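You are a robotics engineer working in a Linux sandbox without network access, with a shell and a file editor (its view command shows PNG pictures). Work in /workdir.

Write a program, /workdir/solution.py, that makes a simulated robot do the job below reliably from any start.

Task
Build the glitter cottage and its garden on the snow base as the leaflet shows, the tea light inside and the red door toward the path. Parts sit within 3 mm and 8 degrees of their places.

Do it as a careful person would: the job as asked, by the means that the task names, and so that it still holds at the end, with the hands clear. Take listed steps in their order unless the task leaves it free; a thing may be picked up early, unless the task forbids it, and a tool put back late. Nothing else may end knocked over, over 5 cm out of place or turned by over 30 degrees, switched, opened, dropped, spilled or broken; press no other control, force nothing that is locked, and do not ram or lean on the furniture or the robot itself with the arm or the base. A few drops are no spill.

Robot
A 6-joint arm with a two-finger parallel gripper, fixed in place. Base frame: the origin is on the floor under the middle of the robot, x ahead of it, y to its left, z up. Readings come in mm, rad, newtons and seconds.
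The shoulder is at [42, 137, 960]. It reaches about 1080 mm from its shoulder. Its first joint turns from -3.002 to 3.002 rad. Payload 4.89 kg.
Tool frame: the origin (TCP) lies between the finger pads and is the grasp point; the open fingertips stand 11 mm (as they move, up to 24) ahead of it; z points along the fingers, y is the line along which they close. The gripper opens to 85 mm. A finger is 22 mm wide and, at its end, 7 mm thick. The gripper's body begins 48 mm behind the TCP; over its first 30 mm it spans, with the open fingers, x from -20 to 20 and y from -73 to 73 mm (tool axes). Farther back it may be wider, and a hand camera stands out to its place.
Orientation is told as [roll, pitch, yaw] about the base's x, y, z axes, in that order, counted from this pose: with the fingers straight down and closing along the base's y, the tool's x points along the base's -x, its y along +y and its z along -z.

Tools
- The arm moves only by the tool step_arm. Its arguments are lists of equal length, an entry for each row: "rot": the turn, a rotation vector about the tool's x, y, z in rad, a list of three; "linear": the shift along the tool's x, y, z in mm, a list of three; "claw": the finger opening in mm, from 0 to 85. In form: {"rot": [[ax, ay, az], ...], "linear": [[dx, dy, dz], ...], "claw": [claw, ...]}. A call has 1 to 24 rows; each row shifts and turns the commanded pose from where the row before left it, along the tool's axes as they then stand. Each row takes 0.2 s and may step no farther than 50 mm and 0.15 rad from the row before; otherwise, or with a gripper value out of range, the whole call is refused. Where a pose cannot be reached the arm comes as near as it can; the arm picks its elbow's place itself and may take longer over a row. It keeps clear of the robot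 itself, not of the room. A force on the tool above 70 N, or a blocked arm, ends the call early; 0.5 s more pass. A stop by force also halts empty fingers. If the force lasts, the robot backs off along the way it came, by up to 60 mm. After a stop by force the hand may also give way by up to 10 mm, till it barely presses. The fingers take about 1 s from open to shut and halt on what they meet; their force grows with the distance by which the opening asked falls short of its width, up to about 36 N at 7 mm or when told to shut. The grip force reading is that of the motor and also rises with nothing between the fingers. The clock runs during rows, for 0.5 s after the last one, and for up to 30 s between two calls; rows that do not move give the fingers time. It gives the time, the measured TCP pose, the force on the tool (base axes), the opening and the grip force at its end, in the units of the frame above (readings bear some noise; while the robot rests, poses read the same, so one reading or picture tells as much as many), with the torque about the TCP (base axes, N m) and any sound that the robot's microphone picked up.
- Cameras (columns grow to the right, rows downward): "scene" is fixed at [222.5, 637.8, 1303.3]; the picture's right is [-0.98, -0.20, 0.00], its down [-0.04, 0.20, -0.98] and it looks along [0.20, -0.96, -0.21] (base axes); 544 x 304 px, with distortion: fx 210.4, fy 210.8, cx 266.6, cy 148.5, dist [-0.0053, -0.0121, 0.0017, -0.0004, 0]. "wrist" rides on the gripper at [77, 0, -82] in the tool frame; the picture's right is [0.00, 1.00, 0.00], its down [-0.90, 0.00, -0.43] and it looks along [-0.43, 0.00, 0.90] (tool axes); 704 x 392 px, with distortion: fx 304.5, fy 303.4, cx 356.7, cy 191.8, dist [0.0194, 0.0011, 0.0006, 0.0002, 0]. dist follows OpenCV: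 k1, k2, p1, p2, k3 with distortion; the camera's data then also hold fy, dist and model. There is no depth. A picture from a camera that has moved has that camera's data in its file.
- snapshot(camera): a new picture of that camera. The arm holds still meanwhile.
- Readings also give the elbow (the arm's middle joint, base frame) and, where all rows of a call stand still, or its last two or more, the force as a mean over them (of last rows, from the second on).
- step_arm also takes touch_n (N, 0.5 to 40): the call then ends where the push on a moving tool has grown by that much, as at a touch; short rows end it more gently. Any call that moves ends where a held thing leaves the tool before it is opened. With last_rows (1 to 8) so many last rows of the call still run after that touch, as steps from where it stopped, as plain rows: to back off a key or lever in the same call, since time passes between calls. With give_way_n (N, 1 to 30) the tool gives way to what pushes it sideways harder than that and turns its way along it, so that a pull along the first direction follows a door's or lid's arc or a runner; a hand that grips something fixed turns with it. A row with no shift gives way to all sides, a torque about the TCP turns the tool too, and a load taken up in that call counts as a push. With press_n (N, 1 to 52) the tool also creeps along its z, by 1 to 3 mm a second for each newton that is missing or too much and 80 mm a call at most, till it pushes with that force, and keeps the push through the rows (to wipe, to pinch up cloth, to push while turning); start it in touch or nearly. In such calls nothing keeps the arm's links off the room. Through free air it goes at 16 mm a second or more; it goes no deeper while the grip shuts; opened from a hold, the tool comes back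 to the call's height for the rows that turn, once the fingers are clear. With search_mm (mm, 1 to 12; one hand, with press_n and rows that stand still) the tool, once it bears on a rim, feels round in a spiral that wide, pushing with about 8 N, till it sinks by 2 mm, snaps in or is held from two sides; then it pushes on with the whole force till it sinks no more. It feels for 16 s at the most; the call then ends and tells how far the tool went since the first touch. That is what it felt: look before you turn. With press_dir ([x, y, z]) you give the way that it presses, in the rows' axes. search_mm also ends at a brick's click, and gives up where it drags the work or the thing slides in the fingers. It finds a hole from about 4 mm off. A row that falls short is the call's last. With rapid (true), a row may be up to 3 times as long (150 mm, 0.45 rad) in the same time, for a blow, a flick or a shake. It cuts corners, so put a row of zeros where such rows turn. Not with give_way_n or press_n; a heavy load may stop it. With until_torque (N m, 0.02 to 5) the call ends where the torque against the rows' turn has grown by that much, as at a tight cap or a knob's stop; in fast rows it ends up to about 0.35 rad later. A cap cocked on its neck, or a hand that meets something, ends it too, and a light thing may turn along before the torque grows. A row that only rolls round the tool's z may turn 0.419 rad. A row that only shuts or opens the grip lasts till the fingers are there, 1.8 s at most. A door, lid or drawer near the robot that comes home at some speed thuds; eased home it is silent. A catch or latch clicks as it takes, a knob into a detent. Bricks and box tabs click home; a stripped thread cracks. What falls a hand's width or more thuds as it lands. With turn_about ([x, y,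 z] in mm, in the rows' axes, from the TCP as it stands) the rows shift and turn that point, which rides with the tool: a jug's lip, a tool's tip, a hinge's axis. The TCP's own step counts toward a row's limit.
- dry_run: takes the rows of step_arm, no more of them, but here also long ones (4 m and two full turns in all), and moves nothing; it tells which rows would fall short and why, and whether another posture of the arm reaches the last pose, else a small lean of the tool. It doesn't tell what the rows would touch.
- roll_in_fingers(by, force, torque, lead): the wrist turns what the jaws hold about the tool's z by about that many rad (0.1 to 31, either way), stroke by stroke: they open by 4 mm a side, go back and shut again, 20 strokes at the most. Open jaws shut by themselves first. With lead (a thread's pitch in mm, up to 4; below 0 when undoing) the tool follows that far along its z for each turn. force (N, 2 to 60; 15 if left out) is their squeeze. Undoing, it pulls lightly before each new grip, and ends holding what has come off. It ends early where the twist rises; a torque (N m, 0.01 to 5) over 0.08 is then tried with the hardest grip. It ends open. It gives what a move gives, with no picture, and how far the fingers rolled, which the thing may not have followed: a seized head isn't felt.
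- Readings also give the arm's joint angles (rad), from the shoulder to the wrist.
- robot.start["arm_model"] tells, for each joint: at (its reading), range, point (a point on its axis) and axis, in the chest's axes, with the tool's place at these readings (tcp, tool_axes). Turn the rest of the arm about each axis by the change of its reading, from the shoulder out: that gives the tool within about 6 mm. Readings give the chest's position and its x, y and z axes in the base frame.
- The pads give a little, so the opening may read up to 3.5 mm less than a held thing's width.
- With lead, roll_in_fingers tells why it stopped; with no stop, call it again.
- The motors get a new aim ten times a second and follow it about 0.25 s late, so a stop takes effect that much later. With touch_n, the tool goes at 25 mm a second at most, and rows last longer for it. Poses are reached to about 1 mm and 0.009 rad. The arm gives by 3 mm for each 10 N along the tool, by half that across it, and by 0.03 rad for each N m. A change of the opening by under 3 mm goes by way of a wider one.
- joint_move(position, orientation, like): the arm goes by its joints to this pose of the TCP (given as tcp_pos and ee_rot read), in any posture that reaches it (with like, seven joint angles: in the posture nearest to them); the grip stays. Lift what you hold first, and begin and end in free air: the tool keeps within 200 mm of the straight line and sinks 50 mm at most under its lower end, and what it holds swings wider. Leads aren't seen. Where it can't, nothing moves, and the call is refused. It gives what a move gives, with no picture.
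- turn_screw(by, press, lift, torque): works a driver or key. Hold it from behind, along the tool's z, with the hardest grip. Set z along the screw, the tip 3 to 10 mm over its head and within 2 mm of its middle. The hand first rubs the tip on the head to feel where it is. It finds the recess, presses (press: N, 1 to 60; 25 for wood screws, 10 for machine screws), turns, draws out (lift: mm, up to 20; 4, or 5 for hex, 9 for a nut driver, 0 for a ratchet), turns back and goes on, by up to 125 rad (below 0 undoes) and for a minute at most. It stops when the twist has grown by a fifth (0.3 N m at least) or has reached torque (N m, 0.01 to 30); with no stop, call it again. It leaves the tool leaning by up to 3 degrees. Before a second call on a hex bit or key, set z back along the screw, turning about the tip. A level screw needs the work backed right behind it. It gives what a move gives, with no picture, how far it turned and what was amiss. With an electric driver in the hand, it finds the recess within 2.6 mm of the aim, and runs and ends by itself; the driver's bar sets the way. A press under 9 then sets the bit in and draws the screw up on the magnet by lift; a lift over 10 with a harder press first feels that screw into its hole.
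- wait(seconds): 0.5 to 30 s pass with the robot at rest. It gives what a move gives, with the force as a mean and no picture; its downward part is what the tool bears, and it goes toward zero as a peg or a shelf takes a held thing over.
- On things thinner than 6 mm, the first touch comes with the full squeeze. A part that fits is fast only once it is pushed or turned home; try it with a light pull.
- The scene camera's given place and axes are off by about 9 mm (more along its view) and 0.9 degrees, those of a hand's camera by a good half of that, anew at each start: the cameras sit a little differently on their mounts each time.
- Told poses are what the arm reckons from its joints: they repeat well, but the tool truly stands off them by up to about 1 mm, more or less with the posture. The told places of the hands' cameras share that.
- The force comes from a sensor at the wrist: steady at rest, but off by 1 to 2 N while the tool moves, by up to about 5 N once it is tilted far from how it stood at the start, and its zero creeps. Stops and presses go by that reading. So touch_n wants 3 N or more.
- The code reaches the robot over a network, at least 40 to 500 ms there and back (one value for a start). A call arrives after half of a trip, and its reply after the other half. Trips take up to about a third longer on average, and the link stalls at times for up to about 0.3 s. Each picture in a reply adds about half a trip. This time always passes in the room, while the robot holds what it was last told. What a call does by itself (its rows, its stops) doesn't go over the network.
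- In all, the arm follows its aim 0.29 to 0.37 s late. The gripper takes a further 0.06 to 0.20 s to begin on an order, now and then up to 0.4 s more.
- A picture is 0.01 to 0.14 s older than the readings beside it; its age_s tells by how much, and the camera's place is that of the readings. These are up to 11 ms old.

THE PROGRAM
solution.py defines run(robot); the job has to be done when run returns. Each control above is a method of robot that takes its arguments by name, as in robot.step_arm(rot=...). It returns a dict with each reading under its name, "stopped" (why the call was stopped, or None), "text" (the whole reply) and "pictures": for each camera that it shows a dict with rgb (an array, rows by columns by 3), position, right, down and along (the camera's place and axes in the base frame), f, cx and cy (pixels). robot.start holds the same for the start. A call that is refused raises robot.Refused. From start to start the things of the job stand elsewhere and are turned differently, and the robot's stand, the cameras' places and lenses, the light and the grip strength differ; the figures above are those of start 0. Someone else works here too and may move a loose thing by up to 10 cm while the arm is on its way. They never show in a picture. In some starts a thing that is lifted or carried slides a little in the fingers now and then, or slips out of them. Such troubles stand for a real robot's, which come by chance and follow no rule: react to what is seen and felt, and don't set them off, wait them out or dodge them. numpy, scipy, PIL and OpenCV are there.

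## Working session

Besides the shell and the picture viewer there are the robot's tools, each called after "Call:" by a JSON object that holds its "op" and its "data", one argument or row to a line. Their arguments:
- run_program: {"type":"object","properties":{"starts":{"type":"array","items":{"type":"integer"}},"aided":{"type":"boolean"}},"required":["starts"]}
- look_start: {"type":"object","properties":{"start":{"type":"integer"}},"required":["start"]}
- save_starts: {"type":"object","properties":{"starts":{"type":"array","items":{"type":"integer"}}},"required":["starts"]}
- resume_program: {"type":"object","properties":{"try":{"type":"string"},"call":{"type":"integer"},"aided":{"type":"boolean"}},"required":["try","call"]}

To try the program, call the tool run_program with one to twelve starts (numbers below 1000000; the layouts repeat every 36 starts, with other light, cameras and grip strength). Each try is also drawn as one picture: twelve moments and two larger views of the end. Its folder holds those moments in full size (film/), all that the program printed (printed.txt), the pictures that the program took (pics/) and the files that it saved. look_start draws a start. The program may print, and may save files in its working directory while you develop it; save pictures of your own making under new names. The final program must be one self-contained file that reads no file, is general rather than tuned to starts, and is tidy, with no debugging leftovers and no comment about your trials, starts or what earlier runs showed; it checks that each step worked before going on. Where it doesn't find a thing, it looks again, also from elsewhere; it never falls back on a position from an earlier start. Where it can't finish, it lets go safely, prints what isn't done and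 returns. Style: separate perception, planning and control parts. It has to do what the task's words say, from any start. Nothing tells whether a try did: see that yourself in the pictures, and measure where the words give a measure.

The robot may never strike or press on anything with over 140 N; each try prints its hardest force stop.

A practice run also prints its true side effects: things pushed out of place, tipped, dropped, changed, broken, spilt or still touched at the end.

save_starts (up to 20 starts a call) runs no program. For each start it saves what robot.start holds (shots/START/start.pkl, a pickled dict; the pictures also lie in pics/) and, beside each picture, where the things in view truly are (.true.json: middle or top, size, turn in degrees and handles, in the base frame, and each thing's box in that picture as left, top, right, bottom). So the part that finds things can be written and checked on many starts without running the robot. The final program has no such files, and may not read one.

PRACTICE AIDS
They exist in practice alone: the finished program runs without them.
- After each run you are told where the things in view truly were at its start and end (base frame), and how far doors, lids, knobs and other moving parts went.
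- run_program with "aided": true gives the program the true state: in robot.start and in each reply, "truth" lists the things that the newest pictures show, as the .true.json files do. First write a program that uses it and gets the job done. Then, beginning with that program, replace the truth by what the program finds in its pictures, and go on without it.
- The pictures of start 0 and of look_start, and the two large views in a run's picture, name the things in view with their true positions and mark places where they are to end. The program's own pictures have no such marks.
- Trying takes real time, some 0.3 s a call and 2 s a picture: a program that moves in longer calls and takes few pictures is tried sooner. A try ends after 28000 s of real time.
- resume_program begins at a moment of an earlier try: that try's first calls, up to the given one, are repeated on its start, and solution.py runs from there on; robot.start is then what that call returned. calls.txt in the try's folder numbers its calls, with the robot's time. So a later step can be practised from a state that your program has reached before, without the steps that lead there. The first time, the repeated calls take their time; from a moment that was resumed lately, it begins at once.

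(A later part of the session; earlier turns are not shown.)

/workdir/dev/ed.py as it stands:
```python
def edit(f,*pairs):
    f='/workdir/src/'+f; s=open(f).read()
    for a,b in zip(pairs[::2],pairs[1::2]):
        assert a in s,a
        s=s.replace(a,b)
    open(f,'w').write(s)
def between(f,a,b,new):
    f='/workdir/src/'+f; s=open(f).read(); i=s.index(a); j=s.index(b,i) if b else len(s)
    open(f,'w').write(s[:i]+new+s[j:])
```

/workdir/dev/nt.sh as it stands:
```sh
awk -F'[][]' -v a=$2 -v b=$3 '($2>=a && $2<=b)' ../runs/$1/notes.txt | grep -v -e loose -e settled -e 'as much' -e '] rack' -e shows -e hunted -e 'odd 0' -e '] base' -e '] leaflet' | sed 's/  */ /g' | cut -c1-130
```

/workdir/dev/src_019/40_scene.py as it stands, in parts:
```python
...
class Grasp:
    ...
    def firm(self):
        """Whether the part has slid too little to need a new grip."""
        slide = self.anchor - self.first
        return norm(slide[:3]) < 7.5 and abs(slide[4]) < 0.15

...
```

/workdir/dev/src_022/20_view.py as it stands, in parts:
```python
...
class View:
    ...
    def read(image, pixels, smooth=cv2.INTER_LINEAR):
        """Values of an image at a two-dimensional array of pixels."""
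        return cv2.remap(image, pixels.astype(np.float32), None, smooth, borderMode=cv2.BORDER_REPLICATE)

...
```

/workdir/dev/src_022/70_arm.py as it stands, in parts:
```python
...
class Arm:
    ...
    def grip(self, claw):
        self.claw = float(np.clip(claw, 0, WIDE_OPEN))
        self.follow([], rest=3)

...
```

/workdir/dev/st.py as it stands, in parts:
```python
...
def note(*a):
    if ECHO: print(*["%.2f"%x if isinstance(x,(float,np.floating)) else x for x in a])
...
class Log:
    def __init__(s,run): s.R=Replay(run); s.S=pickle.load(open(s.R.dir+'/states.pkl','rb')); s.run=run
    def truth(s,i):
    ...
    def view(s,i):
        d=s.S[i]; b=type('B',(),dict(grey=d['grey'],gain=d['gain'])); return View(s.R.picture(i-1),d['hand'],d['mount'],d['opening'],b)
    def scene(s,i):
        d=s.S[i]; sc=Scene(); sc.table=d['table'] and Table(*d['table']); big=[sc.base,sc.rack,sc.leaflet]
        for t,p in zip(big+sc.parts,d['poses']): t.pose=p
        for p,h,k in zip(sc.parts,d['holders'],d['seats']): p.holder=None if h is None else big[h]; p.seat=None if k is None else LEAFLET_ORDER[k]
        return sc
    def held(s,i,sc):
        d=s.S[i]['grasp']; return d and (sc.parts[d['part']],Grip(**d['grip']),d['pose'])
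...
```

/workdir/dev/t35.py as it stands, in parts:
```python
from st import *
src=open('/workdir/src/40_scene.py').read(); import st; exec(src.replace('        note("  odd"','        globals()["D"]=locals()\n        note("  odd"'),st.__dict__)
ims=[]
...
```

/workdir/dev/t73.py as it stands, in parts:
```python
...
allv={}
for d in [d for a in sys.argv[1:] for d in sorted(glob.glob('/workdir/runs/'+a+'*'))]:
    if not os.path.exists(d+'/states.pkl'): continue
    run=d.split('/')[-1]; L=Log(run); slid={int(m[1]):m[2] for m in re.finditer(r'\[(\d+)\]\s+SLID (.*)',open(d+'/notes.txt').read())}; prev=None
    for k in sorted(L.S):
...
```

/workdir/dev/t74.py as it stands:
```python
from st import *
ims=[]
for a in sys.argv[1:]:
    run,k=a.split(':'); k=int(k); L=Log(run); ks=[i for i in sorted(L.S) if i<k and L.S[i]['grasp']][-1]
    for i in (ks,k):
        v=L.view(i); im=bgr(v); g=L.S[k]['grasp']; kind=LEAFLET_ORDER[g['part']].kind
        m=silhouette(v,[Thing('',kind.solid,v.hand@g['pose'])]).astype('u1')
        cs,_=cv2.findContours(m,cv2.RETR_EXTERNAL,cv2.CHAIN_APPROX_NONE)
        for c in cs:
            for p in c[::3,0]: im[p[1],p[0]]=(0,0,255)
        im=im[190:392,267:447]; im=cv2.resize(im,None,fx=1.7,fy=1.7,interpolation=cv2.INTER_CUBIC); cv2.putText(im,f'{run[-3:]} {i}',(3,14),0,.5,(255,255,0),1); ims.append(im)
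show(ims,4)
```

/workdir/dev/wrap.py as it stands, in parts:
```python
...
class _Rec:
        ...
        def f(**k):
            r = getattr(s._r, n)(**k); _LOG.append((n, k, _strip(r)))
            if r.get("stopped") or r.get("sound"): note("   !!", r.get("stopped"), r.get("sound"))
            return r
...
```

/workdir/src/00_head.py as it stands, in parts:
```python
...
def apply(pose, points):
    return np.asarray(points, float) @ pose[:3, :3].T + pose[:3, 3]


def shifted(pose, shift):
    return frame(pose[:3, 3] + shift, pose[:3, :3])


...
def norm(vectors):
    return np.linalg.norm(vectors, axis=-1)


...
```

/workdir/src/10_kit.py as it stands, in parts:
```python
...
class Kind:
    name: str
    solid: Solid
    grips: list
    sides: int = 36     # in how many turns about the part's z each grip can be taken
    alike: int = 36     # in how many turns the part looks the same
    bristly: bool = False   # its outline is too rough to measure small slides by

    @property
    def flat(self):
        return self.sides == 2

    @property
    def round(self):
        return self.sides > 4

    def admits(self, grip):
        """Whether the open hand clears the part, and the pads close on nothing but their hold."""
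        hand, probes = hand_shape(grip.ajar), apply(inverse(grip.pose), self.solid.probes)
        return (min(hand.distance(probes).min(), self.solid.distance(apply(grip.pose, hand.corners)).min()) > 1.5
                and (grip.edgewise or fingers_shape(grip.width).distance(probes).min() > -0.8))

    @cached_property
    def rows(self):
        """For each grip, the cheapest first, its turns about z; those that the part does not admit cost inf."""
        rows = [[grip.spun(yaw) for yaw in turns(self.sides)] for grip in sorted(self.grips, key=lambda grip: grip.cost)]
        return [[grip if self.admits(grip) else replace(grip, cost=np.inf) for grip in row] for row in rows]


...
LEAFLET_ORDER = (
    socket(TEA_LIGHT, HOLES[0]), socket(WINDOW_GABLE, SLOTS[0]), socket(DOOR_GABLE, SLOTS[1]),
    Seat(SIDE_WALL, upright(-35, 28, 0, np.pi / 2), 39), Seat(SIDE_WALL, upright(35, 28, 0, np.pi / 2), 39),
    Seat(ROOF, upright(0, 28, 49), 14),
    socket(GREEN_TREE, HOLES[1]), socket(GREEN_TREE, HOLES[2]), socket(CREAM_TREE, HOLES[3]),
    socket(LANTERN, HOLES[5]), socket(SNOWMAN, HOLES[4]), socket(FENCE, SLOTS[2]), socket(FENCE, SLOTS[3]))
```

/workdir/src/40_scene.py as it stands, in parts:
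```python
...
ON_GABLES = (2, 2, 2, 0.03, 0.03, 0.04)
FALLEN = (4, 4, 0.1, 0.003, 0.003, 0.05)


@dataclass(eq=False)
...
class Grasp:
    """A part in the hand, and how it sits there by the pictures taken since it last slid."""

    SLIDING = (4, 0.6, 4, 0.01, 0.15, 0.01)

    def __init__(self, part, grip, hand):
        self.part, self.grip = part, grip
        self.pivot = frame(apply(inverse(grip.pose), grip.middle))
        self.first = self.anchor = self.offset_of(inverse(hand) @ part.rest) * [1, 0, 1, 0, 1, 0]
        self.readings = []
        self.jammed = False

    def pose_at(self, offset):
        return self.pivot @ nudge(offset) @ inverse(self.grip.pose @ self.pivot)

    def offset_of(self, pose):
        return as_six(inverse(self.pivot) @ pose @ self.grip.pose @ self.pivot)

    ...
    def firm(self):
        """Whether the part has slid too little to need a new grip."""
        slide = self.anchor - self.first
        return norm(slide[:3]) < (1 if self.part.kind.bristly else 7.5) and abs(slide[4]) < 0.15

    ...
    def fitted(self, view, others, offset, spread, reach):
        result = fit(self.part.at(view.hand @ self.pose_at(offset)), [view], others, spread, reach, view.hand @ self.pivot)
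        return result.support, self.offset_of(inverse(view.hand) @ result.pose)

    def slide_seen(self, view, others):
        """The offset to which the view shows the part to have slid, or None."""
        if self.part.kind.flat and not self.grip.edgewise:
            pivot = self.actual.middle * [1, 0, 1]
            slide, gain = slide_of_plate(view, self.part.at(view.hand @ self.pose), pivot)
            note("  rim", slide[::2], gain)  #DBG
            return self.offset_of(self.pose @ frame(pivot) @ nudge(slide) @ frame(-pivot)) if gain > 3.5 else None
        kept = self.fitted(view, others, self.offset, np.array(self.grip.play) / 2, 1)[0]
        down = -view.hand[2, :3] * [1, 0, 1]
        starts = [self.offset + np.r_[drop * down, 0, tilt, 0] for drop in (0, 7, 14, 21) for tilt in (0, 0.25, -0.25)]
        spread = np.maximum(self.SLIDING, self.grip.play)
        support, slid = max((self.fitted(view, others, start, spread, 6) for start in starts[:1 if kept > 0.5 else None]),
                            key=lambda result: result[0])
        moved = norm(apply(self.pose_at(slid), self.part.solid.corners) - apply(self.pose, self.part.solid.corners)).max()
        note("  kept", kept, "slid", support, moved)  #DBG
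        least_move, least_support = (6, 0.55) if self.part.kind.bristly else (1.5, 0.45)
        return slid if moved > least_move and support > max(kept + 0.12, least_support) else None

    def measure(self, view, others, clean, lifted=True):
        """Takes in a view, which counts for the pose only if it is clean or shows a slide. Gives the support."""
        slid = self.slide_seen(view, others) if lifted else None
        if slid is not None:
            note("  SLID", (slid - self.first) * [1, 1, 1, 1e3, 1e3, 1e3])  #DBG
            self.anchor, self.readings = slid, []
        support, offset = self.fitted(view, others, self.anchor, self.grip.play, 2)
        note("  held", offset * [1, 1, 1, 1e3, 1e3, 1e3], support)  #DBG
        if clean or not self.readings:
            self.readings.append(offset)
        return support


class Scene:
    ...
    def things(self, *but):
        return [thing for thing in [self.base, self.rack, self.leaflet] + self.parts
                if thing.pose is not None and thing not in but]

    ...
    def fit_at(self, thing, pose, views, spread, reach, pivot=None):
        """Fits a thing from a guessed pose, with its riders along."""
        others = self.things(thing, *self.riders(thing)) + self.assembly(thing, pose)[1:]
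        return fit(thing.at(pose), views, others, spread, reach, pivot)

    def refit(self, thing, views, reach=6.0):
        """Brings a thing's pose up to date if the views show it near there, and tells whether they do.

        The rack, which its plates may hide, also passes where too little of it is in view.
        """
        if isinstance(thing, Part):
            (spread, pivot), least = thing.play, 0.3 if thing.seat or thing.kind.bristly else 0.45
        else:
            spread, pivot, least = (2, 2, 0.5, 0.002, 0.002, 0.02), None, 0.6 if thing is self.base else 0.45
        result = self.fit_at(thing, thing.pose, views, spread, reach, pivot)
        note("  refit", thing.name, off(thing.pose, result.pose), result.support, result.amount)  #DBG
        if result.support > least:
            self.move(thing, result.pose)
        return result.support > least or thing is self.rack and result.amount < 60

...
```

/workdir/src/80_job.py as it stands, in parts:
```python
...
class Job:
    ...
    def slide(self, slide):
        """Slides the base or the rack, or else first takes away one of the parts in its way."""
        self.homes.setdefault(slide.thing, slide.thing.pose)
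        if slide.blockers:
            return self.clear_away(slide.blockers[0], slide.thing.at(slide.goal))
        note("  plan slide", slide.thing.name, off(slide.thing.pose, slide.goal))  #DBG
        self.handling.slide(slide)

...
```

```bash
cd /workdir/dev; export OMP_NUM_THREADS=1; cat > e.py <<'E'
from ed import *
between('40_scene.py','''        kept = self.fitted(view, others, self.offset, np.array(self.grip.play) / 2, 1)[0]''','''    def measure(self''','''        # Among bristles an outline fits almost anywhere, so there only a short, straight slide is believed.
        drops, tilts, least_move, most_move, least_support = (
            ((0, 7), (0,), 6, 14, 0.55) if self.part.kind.bristly else ((0, 7, 14, 21), (0, 0.25, -0.25), 1.5, np.inf, 0.45))
        kept = self.fitted(view, others, self.offset, np.array(self.grip.play) / 2, 1)[0]
        down = -view.hand[2, :3] * [1, 0, 1]
        starts = [self.offset + np.r_[drop * down, 0, tilt, 0] for drop in drops for tilt in tilts]
        spread = np.maximum((4, 0.6, 4, 0.01, 0.6 * max(tilts), 0.01), self.grip.play)
        support, slid = max((self.fitted(view, others, start, spread, 6) for start in starts[:1 if kept > 0.5 else None]),
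                            key=lambda result: result[0])
        moved = norm(apply(self.pose_at(slid), self.part.solid.corners) - apply(self.pose, self.part.solid.corners)).max()
        note("  kept", kept, "slid", support, moved)  #DBG
        return slid if least_move < moved < most_move and support > max(kept + 0.12, least_support) else None

''')
edit('40_scene.py','''    SLIDING = (4, 0.6, 4, 0.01, 0.15, 0.01)

''','')
E
python e.py; cat > t75.py <<'E'
from st import *
import re,builtins
import st
rows=[]
for d in [d for a in sys.argv[1:] for d in sorted(glob.glob('/workdir/runs/'+a+'*'))]:
    if not os.path.exists(d+'/states.pkl'): continue
    run=d.split('/')[-1]; L=Log(run); slid={int(m[1]):m[2] for m in re.finditer(r'\[(\d+)\]\s+SLID (.*)',open(d+'/notes.txt').read())}; n=0
    for k in sorted(L.S):
        g=L.S[k]['grasp']
        if not g or not LEAFLET_ORDER[g['part']].kind.bristly or L.S[k]['by'][-1]=='survey': n=0; continue
        n+=1
        if n==1: continue
        v=L.view(k); sc=L.scene(k); part,grip,pose=L.held(k,sc); G=Grasp(part,grip,v.hand); G.first=G.anchor=G.offset_of(pose)
        s=G.slide_seen(v,sc.things(part)); rows.append(s is not None)
        if s is not None or k in slid: print(run,k,part.name,'now',None if s is None else ((s-G.first)*[1,1,1,1e3,1e3,1e3]).round(1),'was',re.sub(' +',' ',slid.get(k,'')),flush=True)
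print(len(rows),sum(rows))
E
(timeout 570 python t75.py 027 020_start42 020_start44 021_start10 > x0.log 2>&1 &  timeout 570 python t75.py 026 025 > x1.log 2>&1; wait); cut -c1-150 x0.log x1.log
```

```text
027_start114 276 green tree now [-6.2 -0.9 11.  20.2  1.9 -9.4] was 
027_start116 316 cream tree now None was [ -4.08 -0.36 15.93 -8.6 -330.83 0.79]
027_start116 319 cream tree now None was [ -5.43 -0.49 10.07 -21.83 -423.11 -4.62]
027_start116 386 cream tree now None was [ 4.6 -0.48 21.86 14.32 -156.88 0.09]
027_start116 463 cream tree now None was [ -6.26 0.89 22.57 -29.76 -365.42 -0.82]
027_start116 553 cream tree now None was [ -16.78 -0.6 37.78 -7.01 -229.73 -0.18]
020_start42 333 green tree now [-4.7 -0.6  7.4  4.3  3.6 -4.2] was [-4.44 -0.07 6.84 3.87 34.01 -2.89]
020_start44 257 green tree now None was [ -6.48 0.17 11.07 13.75 -377.34 2.11]
020_start44 296 green tree now None was [ 0.35 -0.09 22.55 4.92 -217.31 1.02]
021_start10 452 cream tree now [-3.6 -0.5  6.8 -5.4  8.6 -6.9] was [-2.62 -0.49 6.49 -5.8 19.98 -6.72]
182 3
157 0
```

```bash
cd /workdir/dev; export OMP_NUM_THREADS=1; sh nt.sh 027_start114 268 300; timeout 300 python t74.py 027_start114:276 027_start114:279 020_start42:333 021_start10:452
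```

```text
[269] refit green tree (-0.25 -0.23 -0.51 | -0 -0 0) 0.54 57.01
[272] refit green tree (0.05 0.11 0.39 | -0 -1 0) 0.47 119.39
[273] gripped 26.00 33.10 [ 0.83 1. -0.01] (-0.08 0.09 0.23 | 2 1 -2)
[274] held [-0.2 0.19 -0.2 -4.58 -6.35 -0.14] 0.54
[276] kept 0.29 slid 0.43 9.83
[276] held [-0.02 0.21 -0.27 5.11 -1.31 -0.71] 0.31
[279] refit snow base (-0.08 -0.71 0.38 | 0 -2 1) 0.97 355.75
[279] kept 0.78 slid 0.60 10.84
[279] held [-0.03 0.12 -0.14 -4.94 -4.86 0.55] 0.77
[281] refit snow base (-0.12 -0.15 -0.02 | -0 1 0) 0.99 318.58
[281] kept 0.74 slid 0.60 8.90
[281] held [-0.18 0.07 -0.01 -2.32 -8.95 -0.17] 0.75
[290] refit snow base (-0.13 0.35 0.04 | 1 -0 -0) 0.98 321.28
[290] kept 0.77 slid 0.58 10.59
[290] held [-0.09 0.06 -0.08 -3.26 -7.97 -0.3 ] 0.75
[300] entry [0. 0.] 4.63 [-0.16 -0.2 0.04] 0
```

View /workdir/view/a.png

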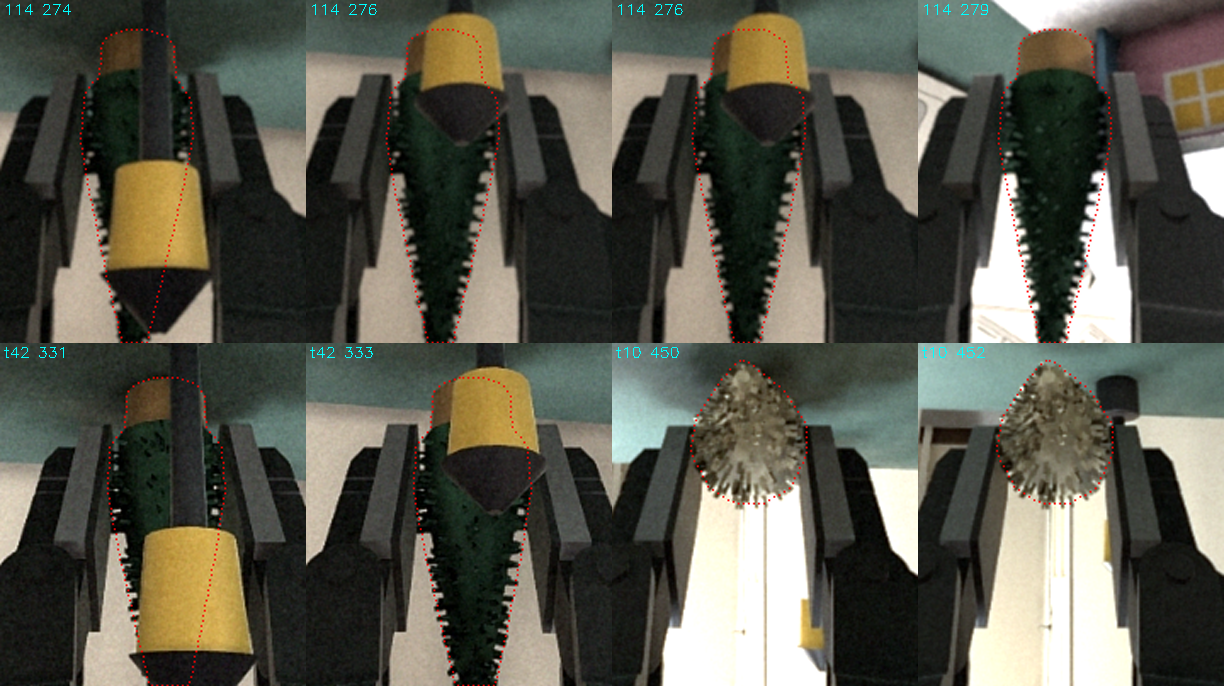

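```bash
cd /workdir/dev; export OMP_NUM_THREADS=1; cat > e.py <<'E'
from ed import *
between('40_scene.py','''        # Among bristles''','''    def measure(self''','''        kept = self.fitted(view, others, self.offset, np.array(self.grip.play) / 2, 1)[0]
        down = -view.hand[2, :3] * [1, 0, 1]
        starts = [self.offset + np.r_[drop * down, 0, tilt, 0] for drop in (0, 7, 14, 21) for tilt in (0, 0.25, -0.25)]
        spread = np.maximum(self.SLIDING, self.grip.play)
        support, slid = max((self.fitted(view, others, start, spread, 6) for start in starts[:1 if kept > 0.5 else None]),
                            key=lambda result: result[0])
        moved = norm(apply(self.pose_at(slid), self.part.solid.corners) - apply(self.pose, self.part.solid.corners)).max()
        note("  kept", kept, "slid", support, moved)  #DBG
        return slid if moved > 1.5 and support > max(kept + 0.12, 0.45) else None

''')
edit('40_scene.py','''    def __init__(self, part, grip, hand):
        self.part, self.grip = part, grip''','''    SLIDING = (4, 0.6, 4, 0.01, 0.15, 0.01)

    def __init__(self, part, grip, hand):
        self.part, self.grip = part, grip''',
'''norm(slide[:3]) < (1 if self.part.kind.bristly else 7.5) and''','''norm(slide[:3]) < 7.5 and''',
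'''self.slide_seen(view, others) if lifted else None''','''self.slide_seen(view, others) if lifted and not self.part.kind.bristly else None''')
edit('10_kit.py','too rough to measure small slides by','too rough to measure slides by')
E
python e.py; sh nt.sh 027_start112 440 560; cat ../runs/0{25,26,27}*/notes.txt | grep 'refit snow base' | awk '{print $(NF-1)}' | sort -n | head -30 | tr '\n' ' '
```

```text
[440] refit fence (-0.27 -0.46 0.41 | -13 3 0) 0.87 251.77
[441] gripped 2.80 25.90 [-0.8 -0.06 -0.82] (0.12 -0.05 0.17 | 6 4 4)
[442] held [-0.42 -0.07 0.03 3.86 -3.08 7.24] 0.80
[444] rim [0. 0. 0.] 0.00
[444] held [-0.63 -0.04 0.19 0.79 -6.6 6.31] 0.88
[444] refit rack (0.24 -0.11 0.04 | 0 1 -2) 0.89 400.56
[447] refit snow base (0.65 -0.59 0.04 | 5 0 -1) 0.88 163.26
[447] rim [-1. -3. 0.] 17.60
[447] SLID [ 0.64 -0.05 3.29 2.32 -0.95 6.78]
[447] held [ 0.12 0.13 3.1 -2.34 -11.9 4.69] 0.79
[449] refit snow base (0.16 -0.12 -0.12 | 1 -1 -2) 0.82 136.76
[449] rim [ 0. -0.5 0. ] 0.00
[449] held [ 0.12 0.03 3.16 0.34 -10.64 6.92] 0.89
[469] refit snow base (-0.09 0.03 0.14 | 1 -1 1) 0.81 128.55
[469] rim [ 0. -0.5 0. ] 0.00
[469] held [ 0.07 0.01 3.2 0.68 -11.04 7.49] 0.86
[475] entry [0. 0.] 7.56 [-0.11 -0.09 0.18] 0
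[476] down 1.96 [-0.07 -0.26 1.03]
[479] refit snow base (0.02 0.06 -0.21 | -0 1 1) 0.88 206.40
[479] refit fence (0.13 -0.20 0.58 | -9 8 -1) 0.97 90.52
[479] seated (0.13 -0.20 0.58 | -9 8 -1)
[479] == fence 925.10
[479] plan fence 2.33 0.00 3 seat
[482] refit rack (-0.15 0.25 0.04 | 1 -1 1) 0.89 597.96
[482] refit fence (-0.25 -1.57 0.13 | -39 -1 1) 0.96 125.22
[486] refit fence (0.05 -0.06 0.01 | 2 -2 0) 0.82 288.89
[487] gripped 2.80 26.40 [-1.24 0.09 -0.96] (0.13 0.15 -0.75 | 1 3 0)
[488] held [-0.15 0.21 0.73 0.17 -0.02 0.29] 0.84
[490] rim [ 0. -0.5 0. ] 0.00
[490] held [-0.16 -0.05 0.69 0.99 -2.36 7.24] 0.86
[490] refit rack (0.16 0.18 0.02 | -0 -1 -1) 0.87 536.94
[493] refit snow base (-0.06 0.12 0.34 | -1 2 3) 0.77 167.00
[493] rim [-1. 1.5 0. ] 0.42
[493] held [-0.17 0.1 0.76 -2.67 0.19 1.67] 0.75
[495] refit snow base (-0.24 0.24 -0.07 | -0 1 -0) 0.51 113.00
[496] TROUBLE the snow base is not where it was 
[505] plan fence 1.77 0.01 3 seat
[506] !! stopped in row 13: the held thing left the tool; the commanded pose is now the measured one None
[506] TROUBLE the fence slipped out of the fingers 
[514] seed fence [ 895.21 -153.17 761.92]
[523] fallen fence [ 898.63 -154.77 768.12] 0.26 1.05
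[523] plan fence 2.28 0.00 3 seat
[525] refit fence (-0.14 -0.17 -0.04 | 2 -1 2) 0.99 125.35
[528] refit fence (0.10 0.15 -0.18 | -1 -1 0) 0.83 292.10
[529] gripped 2.80 25.50 [-0.84 -0.02 -0.9 ] (0.45 -0.14 0.20 | 1 -2 5)
[530] held [-0.48 0.15 -0.27 -1.17 -1.26 1.56] 0.70
[532] rim [ 0. -0.5 0. ] 0.00
[532] held [-0.37 0.18 -0.31 -1.05 1.76 1.38] 0.86
[533] !! stopped in row 24: the held thing left the tool; the commanded pose is now the measured one None
[533] TROUBLE the fence slipped out of the fingers 
[542] seed fence [ 927.33 -133.36 753.92]
[551] fallen fence [ 930.46 -130.67 759.18] 99.09 1.34
[551] plan fence 8.80 90.00 36.00 [ 790. -251.17 751.42]
[553] refit fence (-0.56 0.07 -0.44 | 2 1 1) 0.84 162.98
[557] floor 4.53 -1.98 True [-1.1 -0.7 -0.4]
[559] refit fence (0.11 0.10 0.24 | 3 -3 0) 0.85 354.06
0.51 0.51 0.53 0.54 0.55 0.57 0.57 0.60 0.60 0.64 0.69 0.71 0.71 0.72 0.75 0.75 0.75 0.76 0.77 0.79 0.79 0.81 0.81 0.81 0.81 0.82 0.83 0.83 0.83 0.83 
```

```bash
cd /workdir/dev; export OMP_NUM_THREADS=1; cat > e.py <<'E'
from ed import *
edit('40_scene.py','''            spread, pivot, least = (2, 2, 0.5, 0.002, 0.002, 0.02), None, 0.6 if thing is self.base else 0.45
''','''            spread, pivot, least = SHOVED, None, 0.6 if thing is self.base and reach > 3 else 0.42
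''','''FALLEN = (4, 4, 0.1, 0.003, 0.003, 0.05)
''','''FALLEN = (4, 4, 0.1, 0.003, 0.003, 0.05)
SHOVED = (2, 2, 0.5, 0.002, 0.002, 0.02)
''')
E
python e.py; cat > t76.py <<'E'
from st import *
import re
for d in [d for a in sys.argv[1:] for d in sorted(glob.glob('/workdir/runs/'+a+'*'))]:
    if not os.path.exists(d+'/states.pkl'): continue
    run=d.split('/')[-1]; L=None
    for m in re.finditer(r'\[(\d+)\]\s+refit snow base \(.*\) (\S+) (\S+)',open(d+'/notes.txt').read()):
        k=int(m[1])
        if float(m[2])<.76:
            L=L or Log(run)
            if k not in L.S: continue
            v=L.view(k); sc=L.scene(k); out=[]
            for sh in ((0,0,0),(4,0,0),(0,4,0),(3,3,0),(-6,2,0),(10,0,0)):
                r=sc.fit_at(sc.base,shifted(sc.base.pose,sh),[v],SHOVED,2); out.append('%.2f(%.1f)'%(r.support,norm((r.pose-sc.base.pose)[:3,3])))
            print(run,k,L.S[k]['by'][-1],m[2],m[3],*out)
E
timeout 500 python t76.py 027 026 025; sed -n '/^[0-9]/p' /dev/null; sh nt.sh 027_start112 560 900 | grep -v -e refit -e held -e rim
```

```text
027_start112 495 line_up 0.51 113.00 0.59(0.3) 0.35(3.6) 0.21(3.3) 0.20(4.9) 0.20(5.6) 0.20(11.6)
027_start112 716 line_up 0.57 118.00 0.72(0.3) 0.41(4.4) 0.22(3.8) 0.19(4.3) 0.18(7.4) 0.24(11.4)
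027_start112 729 put 0.75 165.00 0.81(0.8) 0.47(3.4) 0.37(3.8) 0.31(3.2) 0.21(5.4) 0.44(9.5)
027_start112 731 line_up 0.51 141.00 0.59(0.5) 0.32(3.6) 0.20(4.4) 0.22(3.9) 0.17(6.7) 0.31(10.1)
027_start112 743 put 0.69 169.00 0.76(0.6) 0.36(3.5) 0.28(3.5) 0.21(4.1) 0.17(6.6) 0.35(9.7)
027_start112 745 line_up 0.55 120.00 0.62(0.7) 0.34(3.5) 0.22(4.2) 0.21(4.9) 0.17(6.4) 0.31(9.5)
027_start112 759 line_up 0.57 113.00 0.68(0.3) 0.35(3.2) 0.19(3.7) 0.22(4.4) 0.17(5.9) 0.24(11.0)
027_start112 772 put 0.72 148.00 0.80(0.9) 0.36(3.8) 0.31(3.6) 0.19(4.1) 0.20(7.4) 0.32(10.1)
027_start112 774 line_up 0.64 128.00 0.71(0.3) 0.37(2.7) 0.21(3.7) 0.22(5.7) 0.11(6.0) 0.34(9.8)
027_start112 777 line_up 0.54 125.00 0.70(0.1) 0.33(4.0) 0.24(4.3) 0.23(4.4) 0.21(6.1) 0.28(9.9)
027_start112 789 put 0.75 153.00 0.82(0.7) 0.36(3.3) 0.28(4.1) 0.19(3.3) 0.30(6.5) 0.35(10.5)
027_start112 791 line_up 0.60 134.00 0.68(0.2) 0.37(4.6) 0.23(4.0) 0.23(5.5) 0.20(6.4) 0.34(9.7)
027_start112 806 line_up 0.60 125.00 0.69(0.2) 0.36(3.5) 0.20(3.6) 0.23(3.9) 0.14(6.0) 0.27(10.2)
027_start112 820 line_up 0.53 146.00 0.61(0.4) 0.36(2.7) 0.26(3.5) 0.25(3.7) 0.21(7.0) 0.32(10.5)
025_start102 438 put 0.71 152.61 0.88(0.5) 0.49(3.0) 0.32(3.7) 0.32(4.2) 0.42(4.6) 0.45(11.7)
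025_start102 440 line_up 0.75 146.76 0.88(0.2) 0.39(4.1) 0.34(3.9) 0.35(3.8) 0.48(5.5) 0.47(9.9)
025_start102 445 line_up 0.71 140.87 0.85(0.2) 0.39(4.2) 0.29(3.5) 0.29(3.7) 0.49(6.0) 0.40(10.6)
[561] gripped 34.80 0.00 [-1.31 -1.34 1.53] (0.26 -0.12 -2.93 | -6 -1 0)
[563] TROUBLE the fingers did not close on the fence 
[572] plan fence 8.98 90.00 36.00 [ 789.98 -251.17 751.42]
[583] floor 4.47 -1.73 True [-1.3 -0.9 -0.3]
[587] gripped 28.80 0.00 [-1.02 -1.56 0.52] (-0.36 -0.17 -3.52 | -3 12 -1)
[589] TROUBLE the fingers did not close on the fence 
[598] plan fence 8.48 110.00 70.00 [ 772.01 -233.54 751.42]
[604] floor 6.64 -7.57 True [-1.2 -0.3 -0.2]
[607] gripped 70.00 10.70 [-1.14 -0.2 -1.28] (-0.63 -0.16 1.23 | 1 3 -2)
[610] kept 0.83 slid 0.83 0.15
[614] kept 0.88 slid 0.88 0.15
[617] TROUBLE the fence slipped out of the fingers 
[626] seed fence [ 786.7 -240.54 753.92]
[635] fallen fence [ 789.69 -232.39 753.23] 95.41 1.37
[635] plan fence 7.10 70.00 70.00 [ 808.01 -232.87 751.42]
[642] floor 5.16 -5.67 True [-2.2 -0.6 -1.5]
[645] gripped 70.00 11.80 [-1.88 -0.63 -2.73] (-0.66 -0.57 -0.03 | -3 -3 -1)
[648] kept 0.97 slid 0.97 0.29
[651] kept 0.90 slid 0.90 0.46
[654] TROUBLE the fence slipped out of the fingers 
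[663] seed fence [ 790.72 -236.56 753.92]
[672] fallen fence [ 790.25 -233.64 751.8 ] 89.70 1.34
[672] plan fence 5.48 45.00 70.00 [761.01 222.33 755.1 ]
[678] floor 3.80 -3.17 True [-0.7 -0.3 1.7]
[681] gripped 70.00 12.20 [-0.61 -0.55 -0.51] (-0.55 0.09 -0.53 | -0 -2 -2)
[684] kept 0.94 slid 0.95 3.73
[687] kept 0.81 slid 0.83 1.72
[689] rail -0.02
[692] kept 0.87 slid 0.87 0.69
[694] kept 0.86 slid 0.87 0.08
[697] entry [0. 0.] 7.92 [-0.58 -0.11 0.37] 0
[698] down -0.11 [-0.06 0.05 2.91]
[701] seated (1.91 -0.60 -1.05 | 1 -51 -3)
[701] plan fence 2.30 0.00 3 seat
[708] gripped 2.80 25.90 [-1.98 -0.38 -1.39] (-0.14 0.01 -0.33 | -2 7 4)
[717] TROUBLE the snow base is not where it was 
[726] plan fence 1.83 0.35 3 seat
[732] TROUBLE the snow base is not where it was 
[741] plan fence 1.84 0.35 3 seat
[746] TROUBLE the snow base is not where it was 
[755] plan fence 1.84 0.35 3 seat
[757] SLID [-0.02 -0.01 2.42 0.82 0.43 4.79]
[760] TROUBLE the snow base is not where it was 
[769] plan fence 1.49 0.42 3 seat
[778] TROUBLE the snow base is not where it was 
[787] plan fence 1.46 0.41 3 seat
[807] TROUBLE the snow base is not where it was 
[816] plan fence 1.46 0.42 3 seat
[821] TROUBLE the snow base is not where it was 
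[821] plan fence 0.34 0.42 3 [762.63 222.59 754.65]
[826] rail 0.96
[834] entry [0. 0.] 8.91 [-0.34 -0.13 0.29] 0
[835] down -0.50 [0.41 0.44 0.21]
[838] seated (0.49 -0.15 -1.46 | -4 -55 2)
```

```bash
cd /workdir/dev; sed -i 's/and reach > 3 else 0.42/and reach > 3 else 0.45/' ../src/40_scene.py; sh build.sh
```

```text
3148 solution.py
```

Call:
{"op": "run_program", "data": {
  "starts": [120,121,122,123,124,126,127,128]
}}

```text
start 120: the program ran to its end; ended at 1697 s after 855 calls; force stops 0; side effects: none; picture: runs/028_start120/film.png
truly, at the start (base frame, mm): snow base middle [862.0, 112.0, 757.0], turned -6.0 degrees; door gable middle [938.0, 301.0, 805.0], turned -91.0 degrees; window gable middle [986.0, 301.0, 805.0], turned -91.0 degrees; side wall middle [853.0, 303.0, 784.0], turned -91.0 degrees; picket fence middle [764.0, 304.0, 773.0], turned -91.0 degrees; side wall middle [897.0, 302.0, 784.0], turned -91.0 degrees; picket fence middle [808.0, 303.0, 773.0], turned -91.0 degrees; snowy roof middle [1012.0, -189.0, 785.0], turned -157.0 degrees; battery tea light middle [838.0, -90.0, 767.0], turned 147.0 degrees; green brush tree middle [941.0, -62.0, 783.0], turned -17.0 degrees; green brush tree middle [801.0, -200.0, 783.0], turned -154.0 degrees; cream brush tree middle [868.0, -30.0, 783.0], turned -60.0 degrees; toy snowman middle [854.0, -186.0, 777.0], turned 165.0 degrees; toy lantern post middle [761.0, -154.0, 782.0], turned -106.0 degrees
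truly, at the end (base frame, mm): snow base middle [862.0, 112.0, 757.0], turned -6.0 degrees; window gable middle [868.0, 170.0, 804.0], turned 174.0 degrees; side wall middle [830.0, 143.0, 793.0], turned 84.0 degrees; picket fence middle [798.0, 50.0, 772.0], turned -5.0 degrees; side wall middle [899.0, 136.0, 793.0], turned 84.0 degrees; picket fence middle [913.0, 39.0, 772.0], turned -5.0 degrees; snowy roof middle [865.0, 142.0, 847.0], turned 174.0 degrees; green brush tree middle [782.0, 170.0, 790.0], turned -22.0 degrees; green brush tree middle [951.0, 154.0, 790.0], turned -80.0 degrees; cream brush tree middle [785.0, 98.0, 790.0], turned -45.0 degrees; toy snowman middle [940.0, 84.0, 784.0], turned -5.0 degrees; toy lantern post middle [828.0, 75.0, 789.0], turned 29.0 degrees; cottage leaflet middle [1110.0, 106.0, 883.0], turned -90.0 degrees; slotted drying rack middle [873.0, 303.0, 758.0], turned -90.0 degrees
cpu 142

start 121: the program ran to its end; ended at 1094 s after 600 calls; force stops 0; side effects: none; picture: runs/028_start121/film.png
truly, at the start (base frame, mm): snow base middle [762.0, 108.0, 757.0], turned 88.0 degrees; door gable middle [835.0, 341.0, 805.0], turned -93.0 degrees; window gable middle [883.0, 339.0, 805.0], turned -93.0 degrees; side wall middle [751.0, 346.0, 784.0], turned -93.0 degrees; picket fence middle [662.0, 350.0, 773.0], turned -93.0 degrees; side wall middle [795.0, 343.0, 784.0], turned -93.0 degrees; picket fence middle [706.0, 348.0, 773.0], turned -93.0 degrees; snowy roof middle [947.0, -206.0, 785.0], turned 161.0 degrees; battery tea light middle [719.0, -219.0, 767.0], turned -99.0 degrees; green brush tree middle [719.0, -133.0, 783.0], turned -79.0 degrees; green brush tree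 middle [686.0, -48.0, 783.0], turned -80.0 degrees; cream brush tree middle [646.0, -208.0, 783.0], turned -150.0 degrees; toy snowman middle [810.0, -58.0, 777.0], turned -90.0 degrees; toy lantern post middle [767.0, -36.0, 782.0], turned -115.0 degrees
truly, at the end (base frame, mm): snow base middle [763.0, 108.0, 757.0], turned 88.0 degrees; window gable middle [705.0, 111.0, 804.0], turned 88.0 degrees; side wall middle [734.0, 75.0, 793.0], turned -2.0 degrees; picket fence middle [828.0, 48.0, 772.0], turned 88.0 degrees; side wall middle [737.0, 145.0, 793.0], turned -2.0 degrees; picket fence middle [833.0, 164.0, 772.0], turned -92.0 degrees; snowy roof middle [734.0, 110.0, 847.0], turned -92.0 degrees; green brush tree middle [716.0, 195.0, 790.0], turned -162.0 degrees; green brush tree middle [709.0, 25.0, 790.0], turned 9.0 degrees; cream brush tree middle [782.0, 32.0, 790.0], turned 17.0 degrees; toy snowman middle [786.0, 188.0, 784.0], turned 88.0 degrees; toy lantern post middle [802.0, 77.0, 789.0], turned 73.0 degrees; cottage leaflet middle [1009.0, 90.0, 883.0], turned -90.0 degrees
cpu 93

start 122: the program ran to its end; ended at 836 s after 394 calls; force stops 0; side effects: none; picture: runs/028_start122/film.png
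truly, at the start (base frame, mm): snow base middle [900.0, 40.0, 757.0], turned -90.0 degrees; door gable middle [906.0, 301.0, 805.0], turned -92.0 degrees; window gable middle [954.0, 300.0, 805.0], turned -92.0 degrees; side wall middle [822.0, 304.0, 784.0], turned -92.0 degrees; picket fence middle [733.0, 306.0, 773.0], turned -92.0 degrees; side wall middle [865.0, 302.0, 784.0], turned -92.0 degrees; picket fence middle [777.0, 305.0, 773.0], turned -92.0 degrees; snowy roof middle [1016.0, -258.0, 785.0], turned -16.0 degrees; battery tea light middle [883.0, -136.0, 767.0], turned 10.0 degrees; green brush tree middle [946.0, 197.0, 783.0], turned -33.0 degrees; green brush tree middle [824.0, -147.0, 783.0], turned 61.0 degrees; cream brush tree middle [743.0, 25.0, 783.0], turned -56.0 degrees; toy snowman middle [766.0, 122.0, 777.0], turned 122.0 degrees
truly, at the end (base frame, mm): snow base middle [900.0, 40.0, 757.0], turned -90.0 degrees; door gable middle [897.0, 40.0, 804.0], turned -90.0 degrees; side wall middle [928.0, 75.0, 793.0], turned 0.0 degrees; picket fence middle [832.0, -18.0, 772.0], turned -90.0 degrees; side wall middle [928.0, 5.0, 793.0], turned 0.0 degrees; picket fence middle [832.0, 98.0, 772.0], turned 90.0 degrees; snowy roof middle [929.0, 40.0, 847.0], turned 90.0 degrees; green brush tree middle [950.0, -45.0, 790.0], turned 106.0 degrees; green brush tree middle [950.0, 125.0, 790.0], turned 20.0 degrees; cream brush tree middle [878.0, 116.0, 790.0], turned -126.0 degrees; toy snowman middle [880.0, -40.0, 784.0], turned -91.0 degrees; toy lantern post middle [860.0, 70.0, 789.0], turned -43.0 degrees; cottage leaflet middle [1109.0, 40.0, 883.0], turned -90.0 degrees
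cpu 65

start 123: the program ran to its end; ended at 874 s after 459 calls; force stops 0; side effects: none; picture: runs/028_start123/film.png
truly, at the start (base frame, mm): snow base middle [904.0, 28.0, 757.0], turned -88.0 degrees; door gable middle [934.0, 217.0, 805.0], turned -90.0 degrees; window gable middle [982.0, 217.0, 805.0], turned -90.0 degrees; side wall middle [849.0, 217.0, 784.0], turned -90.0 degrees; picket fence middle [760.0, 217.0, 773.0], turned -90.0 degrees; side wall middle [893.0, 217.0, 784.0], turned -90.0 degrees; picket fence middle [804.0, 217.0, 773.0], turned -90.0 degrees; snowy roof middle [935.0, -276.0, 785.0], turned -71.0 degrees; battery tea light middle [731.0, 81.0, 767.0], turned 150.0 degrees; green brush tree middle [758.0, -208.0, 783.0], turned -147.0 degrees; green brush tree middle [933.0, -138.0, 783.0], turned 123.0 degrees; cream brush tree middle [759.0, -49.0, 783.0], turned 72.0 degrees; toy snowman middle [820.0, -336.0, 777.0], turned -111.0 degrees; toy lantern post middle [884.0, -184.0, 782.0], turned -67.0 degrees
truly, at the end (base frame, mm): snow base middle [894.0, 42.0, 757.0], turned -88.0 degrees; door gable middle [891.0, 41.0, 804.0], turned -88.0 degrees; side wall middle [921.0, 78.0, 793.0], turned -178.0 degrees; picket fence middle [824.0, 97.0, 772.0], turned -88.0 degrees; side wall middle [923.0, 7.0, 793.0], turned 2.0 degrees; picket fence middle [828.0, -19.0, 772.0], turned 92.0 degrees; snowy roof middle [922.0, 42.0, 847.0], turned 92.0 degrees; green brush tree middle [941.0, 129.0, 790.0], turned 145.0 degrees; green brush tree middle [947.0, -42.0, 790.0], turned 175.0 degrees; cream brush tree middle [869.0, 116.0, 790.0], turned 14.0 degrees; toy snowman middle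 [877.0, -39.0, 784.0], turned -88.0 degrees; toy lantern post middle [853.0, 70.0, 789.0], turned -55.0 degrees; cottage leaflet middle [1109.0, -10.0, 883.0], turned -90.0 degrees; slotted drying rack middle [869.0, 217.0, 758.0], turned -90.0 degrees
cpu 70

start 124: the program ran to its end; ended at 858 s after 452 calls; force stops 0; side effects: none; picture: runs/028_start124/film.png
truly, at the start (base frame, mm): snow base middle [950.0, 26.0, 757.0], turned -82.0 degrees; door gable middle [982.0, 238.0, 805.0], turned -88.0 degrees; window gable middle [1029.0, 240.0, 805.0], turned -88.0 degrees; side wall middle [897.0, 234.0, 784.0], turned -88.0 degrees; picket fence middle [808.0, 231.0, 773.0], turned -88.0 degrees; side wall middle [941.0, 236.0, 784.0], turned -88.0 degrees; picket fence middle [852.0, 232.0, 773.0], turned -88.0 degrees; snowy roof middle [1036.0, -307.0, 785.0], turned 155.0 degrees; battery tea light middle [864.0, -282.0, 767.0], turned -89.0 degrees; green brush tree middle [800.0, -321.0, 783.0], turned -22.0 degrees; green brush tree middle [790.0, -29.0, 783.0], turned 34.0 degrees; cream brush tree middle [835.0, -128.0, 783.0], turned -34.0 degrees; toy snowman middle [930.0, -156.0, 777.0], turned 122.0 degrees; toy lantern post middle [869.0, -183.0, 782.0], turned -113.0 degrees
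truly, at the end (base frame, mm): snow base middle [928.0, 40.0, 757.0], turned -75.0 degrees; door gable middle [927.0, 40.0, 804.0], turned -75.0 degrees; side wall middle [947.0, 81.0, 793.0], turned 14.0 degrees; picket fence middle [877.0, -34.0, 772.0], turned -75.0 degrees; side wall middle [965.0, 14.0, 793.0], turned -166.0 degrees; picket fence middle [847.0, 78.0, 772.0], turned 105.0 degrees; snowy roof middle [957.0, 47.0, 847.0], turned 105.0 degrees; green brush tree middle [998.0, -30.0, 790.0], turned 83.0 degrees; green brush tree middle [954.0, 135.0, 790.0], turned -41.0 degrees; cream brush tree middle [887.0, 107.0, 790.0], turned -49.0 degrees; toy snowman middle [929.0, -43.0, 784.0], turned -76.0 degrees; toy lantern post middle [882.0, 59.0, 789.0], turned -88.0 degrees; cottage leaflet middle [1159.0, -10.0, 883.0], turned -90.0 degrees; slotted drying rack middle [919.0, 235.0, 758.0], turned -88.0 degrees
cpu 69

start 126: the program ran to its end; ended at 1003 s after 473 calls; force stops 0; side effects: none; picture: runs/028_start126/film.png
truly, at the start (base frame, mm): snow base middle [758.0, 39.0, 757.0], turned -178.0 degrees; door gable middle [819.0, 235.0, 805.0], turned -98.0 degrees; window gable middle [866.0, 228.0, 805.0], turned -98.0 degrees; side wall middle [735.0, 248.0, 784.0], turned -98.0 degrees; picket fence middle [647.0, 261.0, 773.0], turned -98.0 degrees; side wall middle [778.0, 241.0, 784.0], turned -98.0 degrees; picket fence middle [690.0, 254.0, 773.0], turned -98.0 degrees; snowy roof middle [794.0, -212.0, 785.0], turned -153.0 degrees; battery tea light middle [688.0, -279.0, 767.0], turned 82.0 degrees; green brush tree middle [793.0, -112.0, 783.0], turned 45.0 degrees; green brush tree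 middle [612.0, 86.0, 783.0], turned -143.0 degrees; cream brush tree middle [865.0, -335.0, 783.0], turned 139.0 degrees; toy snowman middle [665.0, -141.0, 777.0], turned -78.0 degrees; toy lantern post middle [716.0, -110.0, 782.0], turned -60.0 degrees; slotted drying rack middle [756.0, 244.0, 758.0], turned -98.0 degrees
truly, at the end (base frame, mm): snow base middle [758.0, 39.0, 757.0], turned -178.0 degrees; door gable middle [758.0, 42.0, 804.0], turned -178.0 degrees; side wall middle [794.0, 12.0, 793.0], turned 92.0 degrees; picket fence middle [698.0, 105.0, 772.0], turned 2.0 degrees; side wall middle [725.0, 10.0, 793.0], turned -88.0 degrees; picket fence middle [814.0, 109.0, 772.0], turned 2.0 degrees; snowy roof middle [759.0, 11.0, 847.0], turned 2.0 degrees; green brush tree middle [675.0, -14.0, 790.0], turned -94.0 degrees; green brush tree middle [845.0, -7.0, 790.0], turned 99.0 degrees; cream brush tree middle [833.0, 64.0, 790.0], turned 91.0 degrees; toy snowman middle [678.0, 56.0, 784.0], turned -178.0 degrees; toy lantern post middle [787.0, 80.0, 789.0], turned -158.0 degrees; slotted drying rack middle [755.0, 245.0, 758.0], turned -98.0 degrees; cottage leaflet middle [1009.0, 40.0, 883.0], turned -90.0 degrees
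cpu 71

start 127: the program ran to its end; ended at 1364 s after 562 calls; force stops 0; side effects: none; picture: runs/028_start127/film.png
truly, at the start (base frame, mm): snow base middle [886.0, 114.0, 757.0], turned 92.0 degrees; door gable middle [960.0, 304.0, 805.0], turned -89.0 degrees; window gable middle [1007.0, 305.0, 805.0], turned -89.0 degrees; side wall middle [875.0, 302.0, 784.0], turned -89.0 degrees; picket fence middle [786.0, 300.0, 773.0], turned -89.0 degrees; side wall middle [919.0, 303.0, 784.0], turned -89.0 degrees; picket fence middle [830.0, 301.0, 773.0], turned -89.0 degrees; snowy roof middle [977.0, -144.0, 785.0], turned 90.0 degrees; battery tea light middle [1018.0, 22.0, 767.0], turned -103.0 degrees; green brush tree middle [904.0, -37.0, 783.0], turned -68.0 degrees; green brush tree middle [835.0, -82.0, 783.0], turned -116.0 degrees; cream brush tree middle [802.0, -224.0, 783.0], turned -159.0 degrees; toy snowman middle [877.0, -182.0, 777.0], turned 3.0 degrees; toy lantern post middle [782.0, -75.0, 782.0], turned -104.0 degrees
truly, at the end (base frame, mm): snow base middle [886.0, 116.0, 757.0], turned 92.0 degrees; window gable middle [828.0, 114.0, 804.0], turned -88.0 degrees; side wall middle [859.0, 80.0, 793.0], turned 2.0 degrees; picket fence middle [783.0, 300.0, 773.0], turned -89.0 degrees; side wall middle [857.0, 150.0, 793.0], turned 2.0 degrees; picket fence middle [827.0, 301.0, 773.0], turned -89.0 degrees; snowy roof middle [858.0, 115.0, 847.0], turned 92.0 degrees; green brush tree middle [839.0, 29.0, 790.0], turned 23.0 degrees; green brush tree middle [833.0, 200.0, 790.0], turned -34.0 degrees; cream brush tree middle [911.0, 42.0, 790.0], turned 54.0 degrees; toy snowman middle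 [877.0, -182.0, 777.0], turned 3.0 degrees; slotted drying rack middle [893.0, 302.0, 758.0], turned -89.0 degrees; cottage leaflet middle [1159.0, 90.0, 883.0], turned -90.0 degrees
Stopped: the arm finds no way to bring the lantern to its place.
Not done: the lantern is not in its place.
Not done: the snowman is not in its place.
Not done: the fence is not in its place.
Not done: the fence is not in its place.
cpu 258

start 128: the program ran to its end; ended at 882 s after 453 calls; force stops 0; side effects: none; picture: runs/028_start128/film.png
truly, at the start (base frame, mm): snow base middle [710.0, -270.0, 757.0], turned -87.0 degrees; door gable middle [726.0, -47.0, 805.0], turned -105.0 degrees; window gable middle [772.0, -60.0, 805.0], turned -105.0 degrees; side wall middle [644.0, -25.0, 784.0], turned -105.0 degrees; picket fence middle [558.0, -1.0, 773.0], turned -105.0 degrees; side wall middle [686.0, -36.0, 784.0], turned -105.0 degrees; picket fence middle [601.0, -13.0, 773.0], turned -105.0 degrees; snowy roof middle [724.0, -559.0, 785.0], turned -94.0 degrees; battery tea light middle [658.0, -435.0, 767.0], turned 16.0 degrees; green brush tree middle [584.0, -183.0, 783.0], turned 61.0 degrees; green brush tree middle [590.0, -431.0, 783.0], turned -153.0 degrees; cream brush tree middle [567.0, -336.0, 783.0], turned 177.0 degrees; toy snowman middle [608.0, -595.0, 777.0], turned 47.0 degrees; toy lantern post middle [551.0, -525.0, 782.0], turned -119.0 degrees; slotted drying rack middle [664.0, -30.0, 758.0], turned -105.0 degrees
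truly, at the end (base frame, mm): snow base middle [711.0, -268.0, 757.0], turned -86.0 degrees; door gable middle [707.0, -269.0, 804.0], turned -86.0 degrees; side wall middle [736.0, -232.0, 793.0], turned 3.0 degrees; picket fence middle [647.0, -330.0, 772.0], turned 94.0 degrees; side wall middle [741.0, -302.0, 793.0], turned 3.0 degrees; picket fence middle [640.0, -215.0, 772.0], turned -86.0 degrees; snowy roof middle [738.0, -267.0, 847.0], turned 94.0 degrees; green brush tree middle [756.0, -180.0, 790.0], turned -5.0 degrees; green brush tree middle [767.0, -351.0, 790.0], turned -19.0 degrees; cream brush tree middle [685.0, -195.0, 790.0], turned 140.0 degrees; toy snowman middle [697.0, -350.0, 784.0], turned -87.0 degrees; toy lantern post middle [670.0, -241.0, 789.0], turned -66.0 degrees; cottage leaflet middle [909.0, -260.0, 883.0], turned -90.0 degrees; slotted drying rack middle [664.0, -30.0, 758.0], turned -105.0 degrees
cpu 66
```

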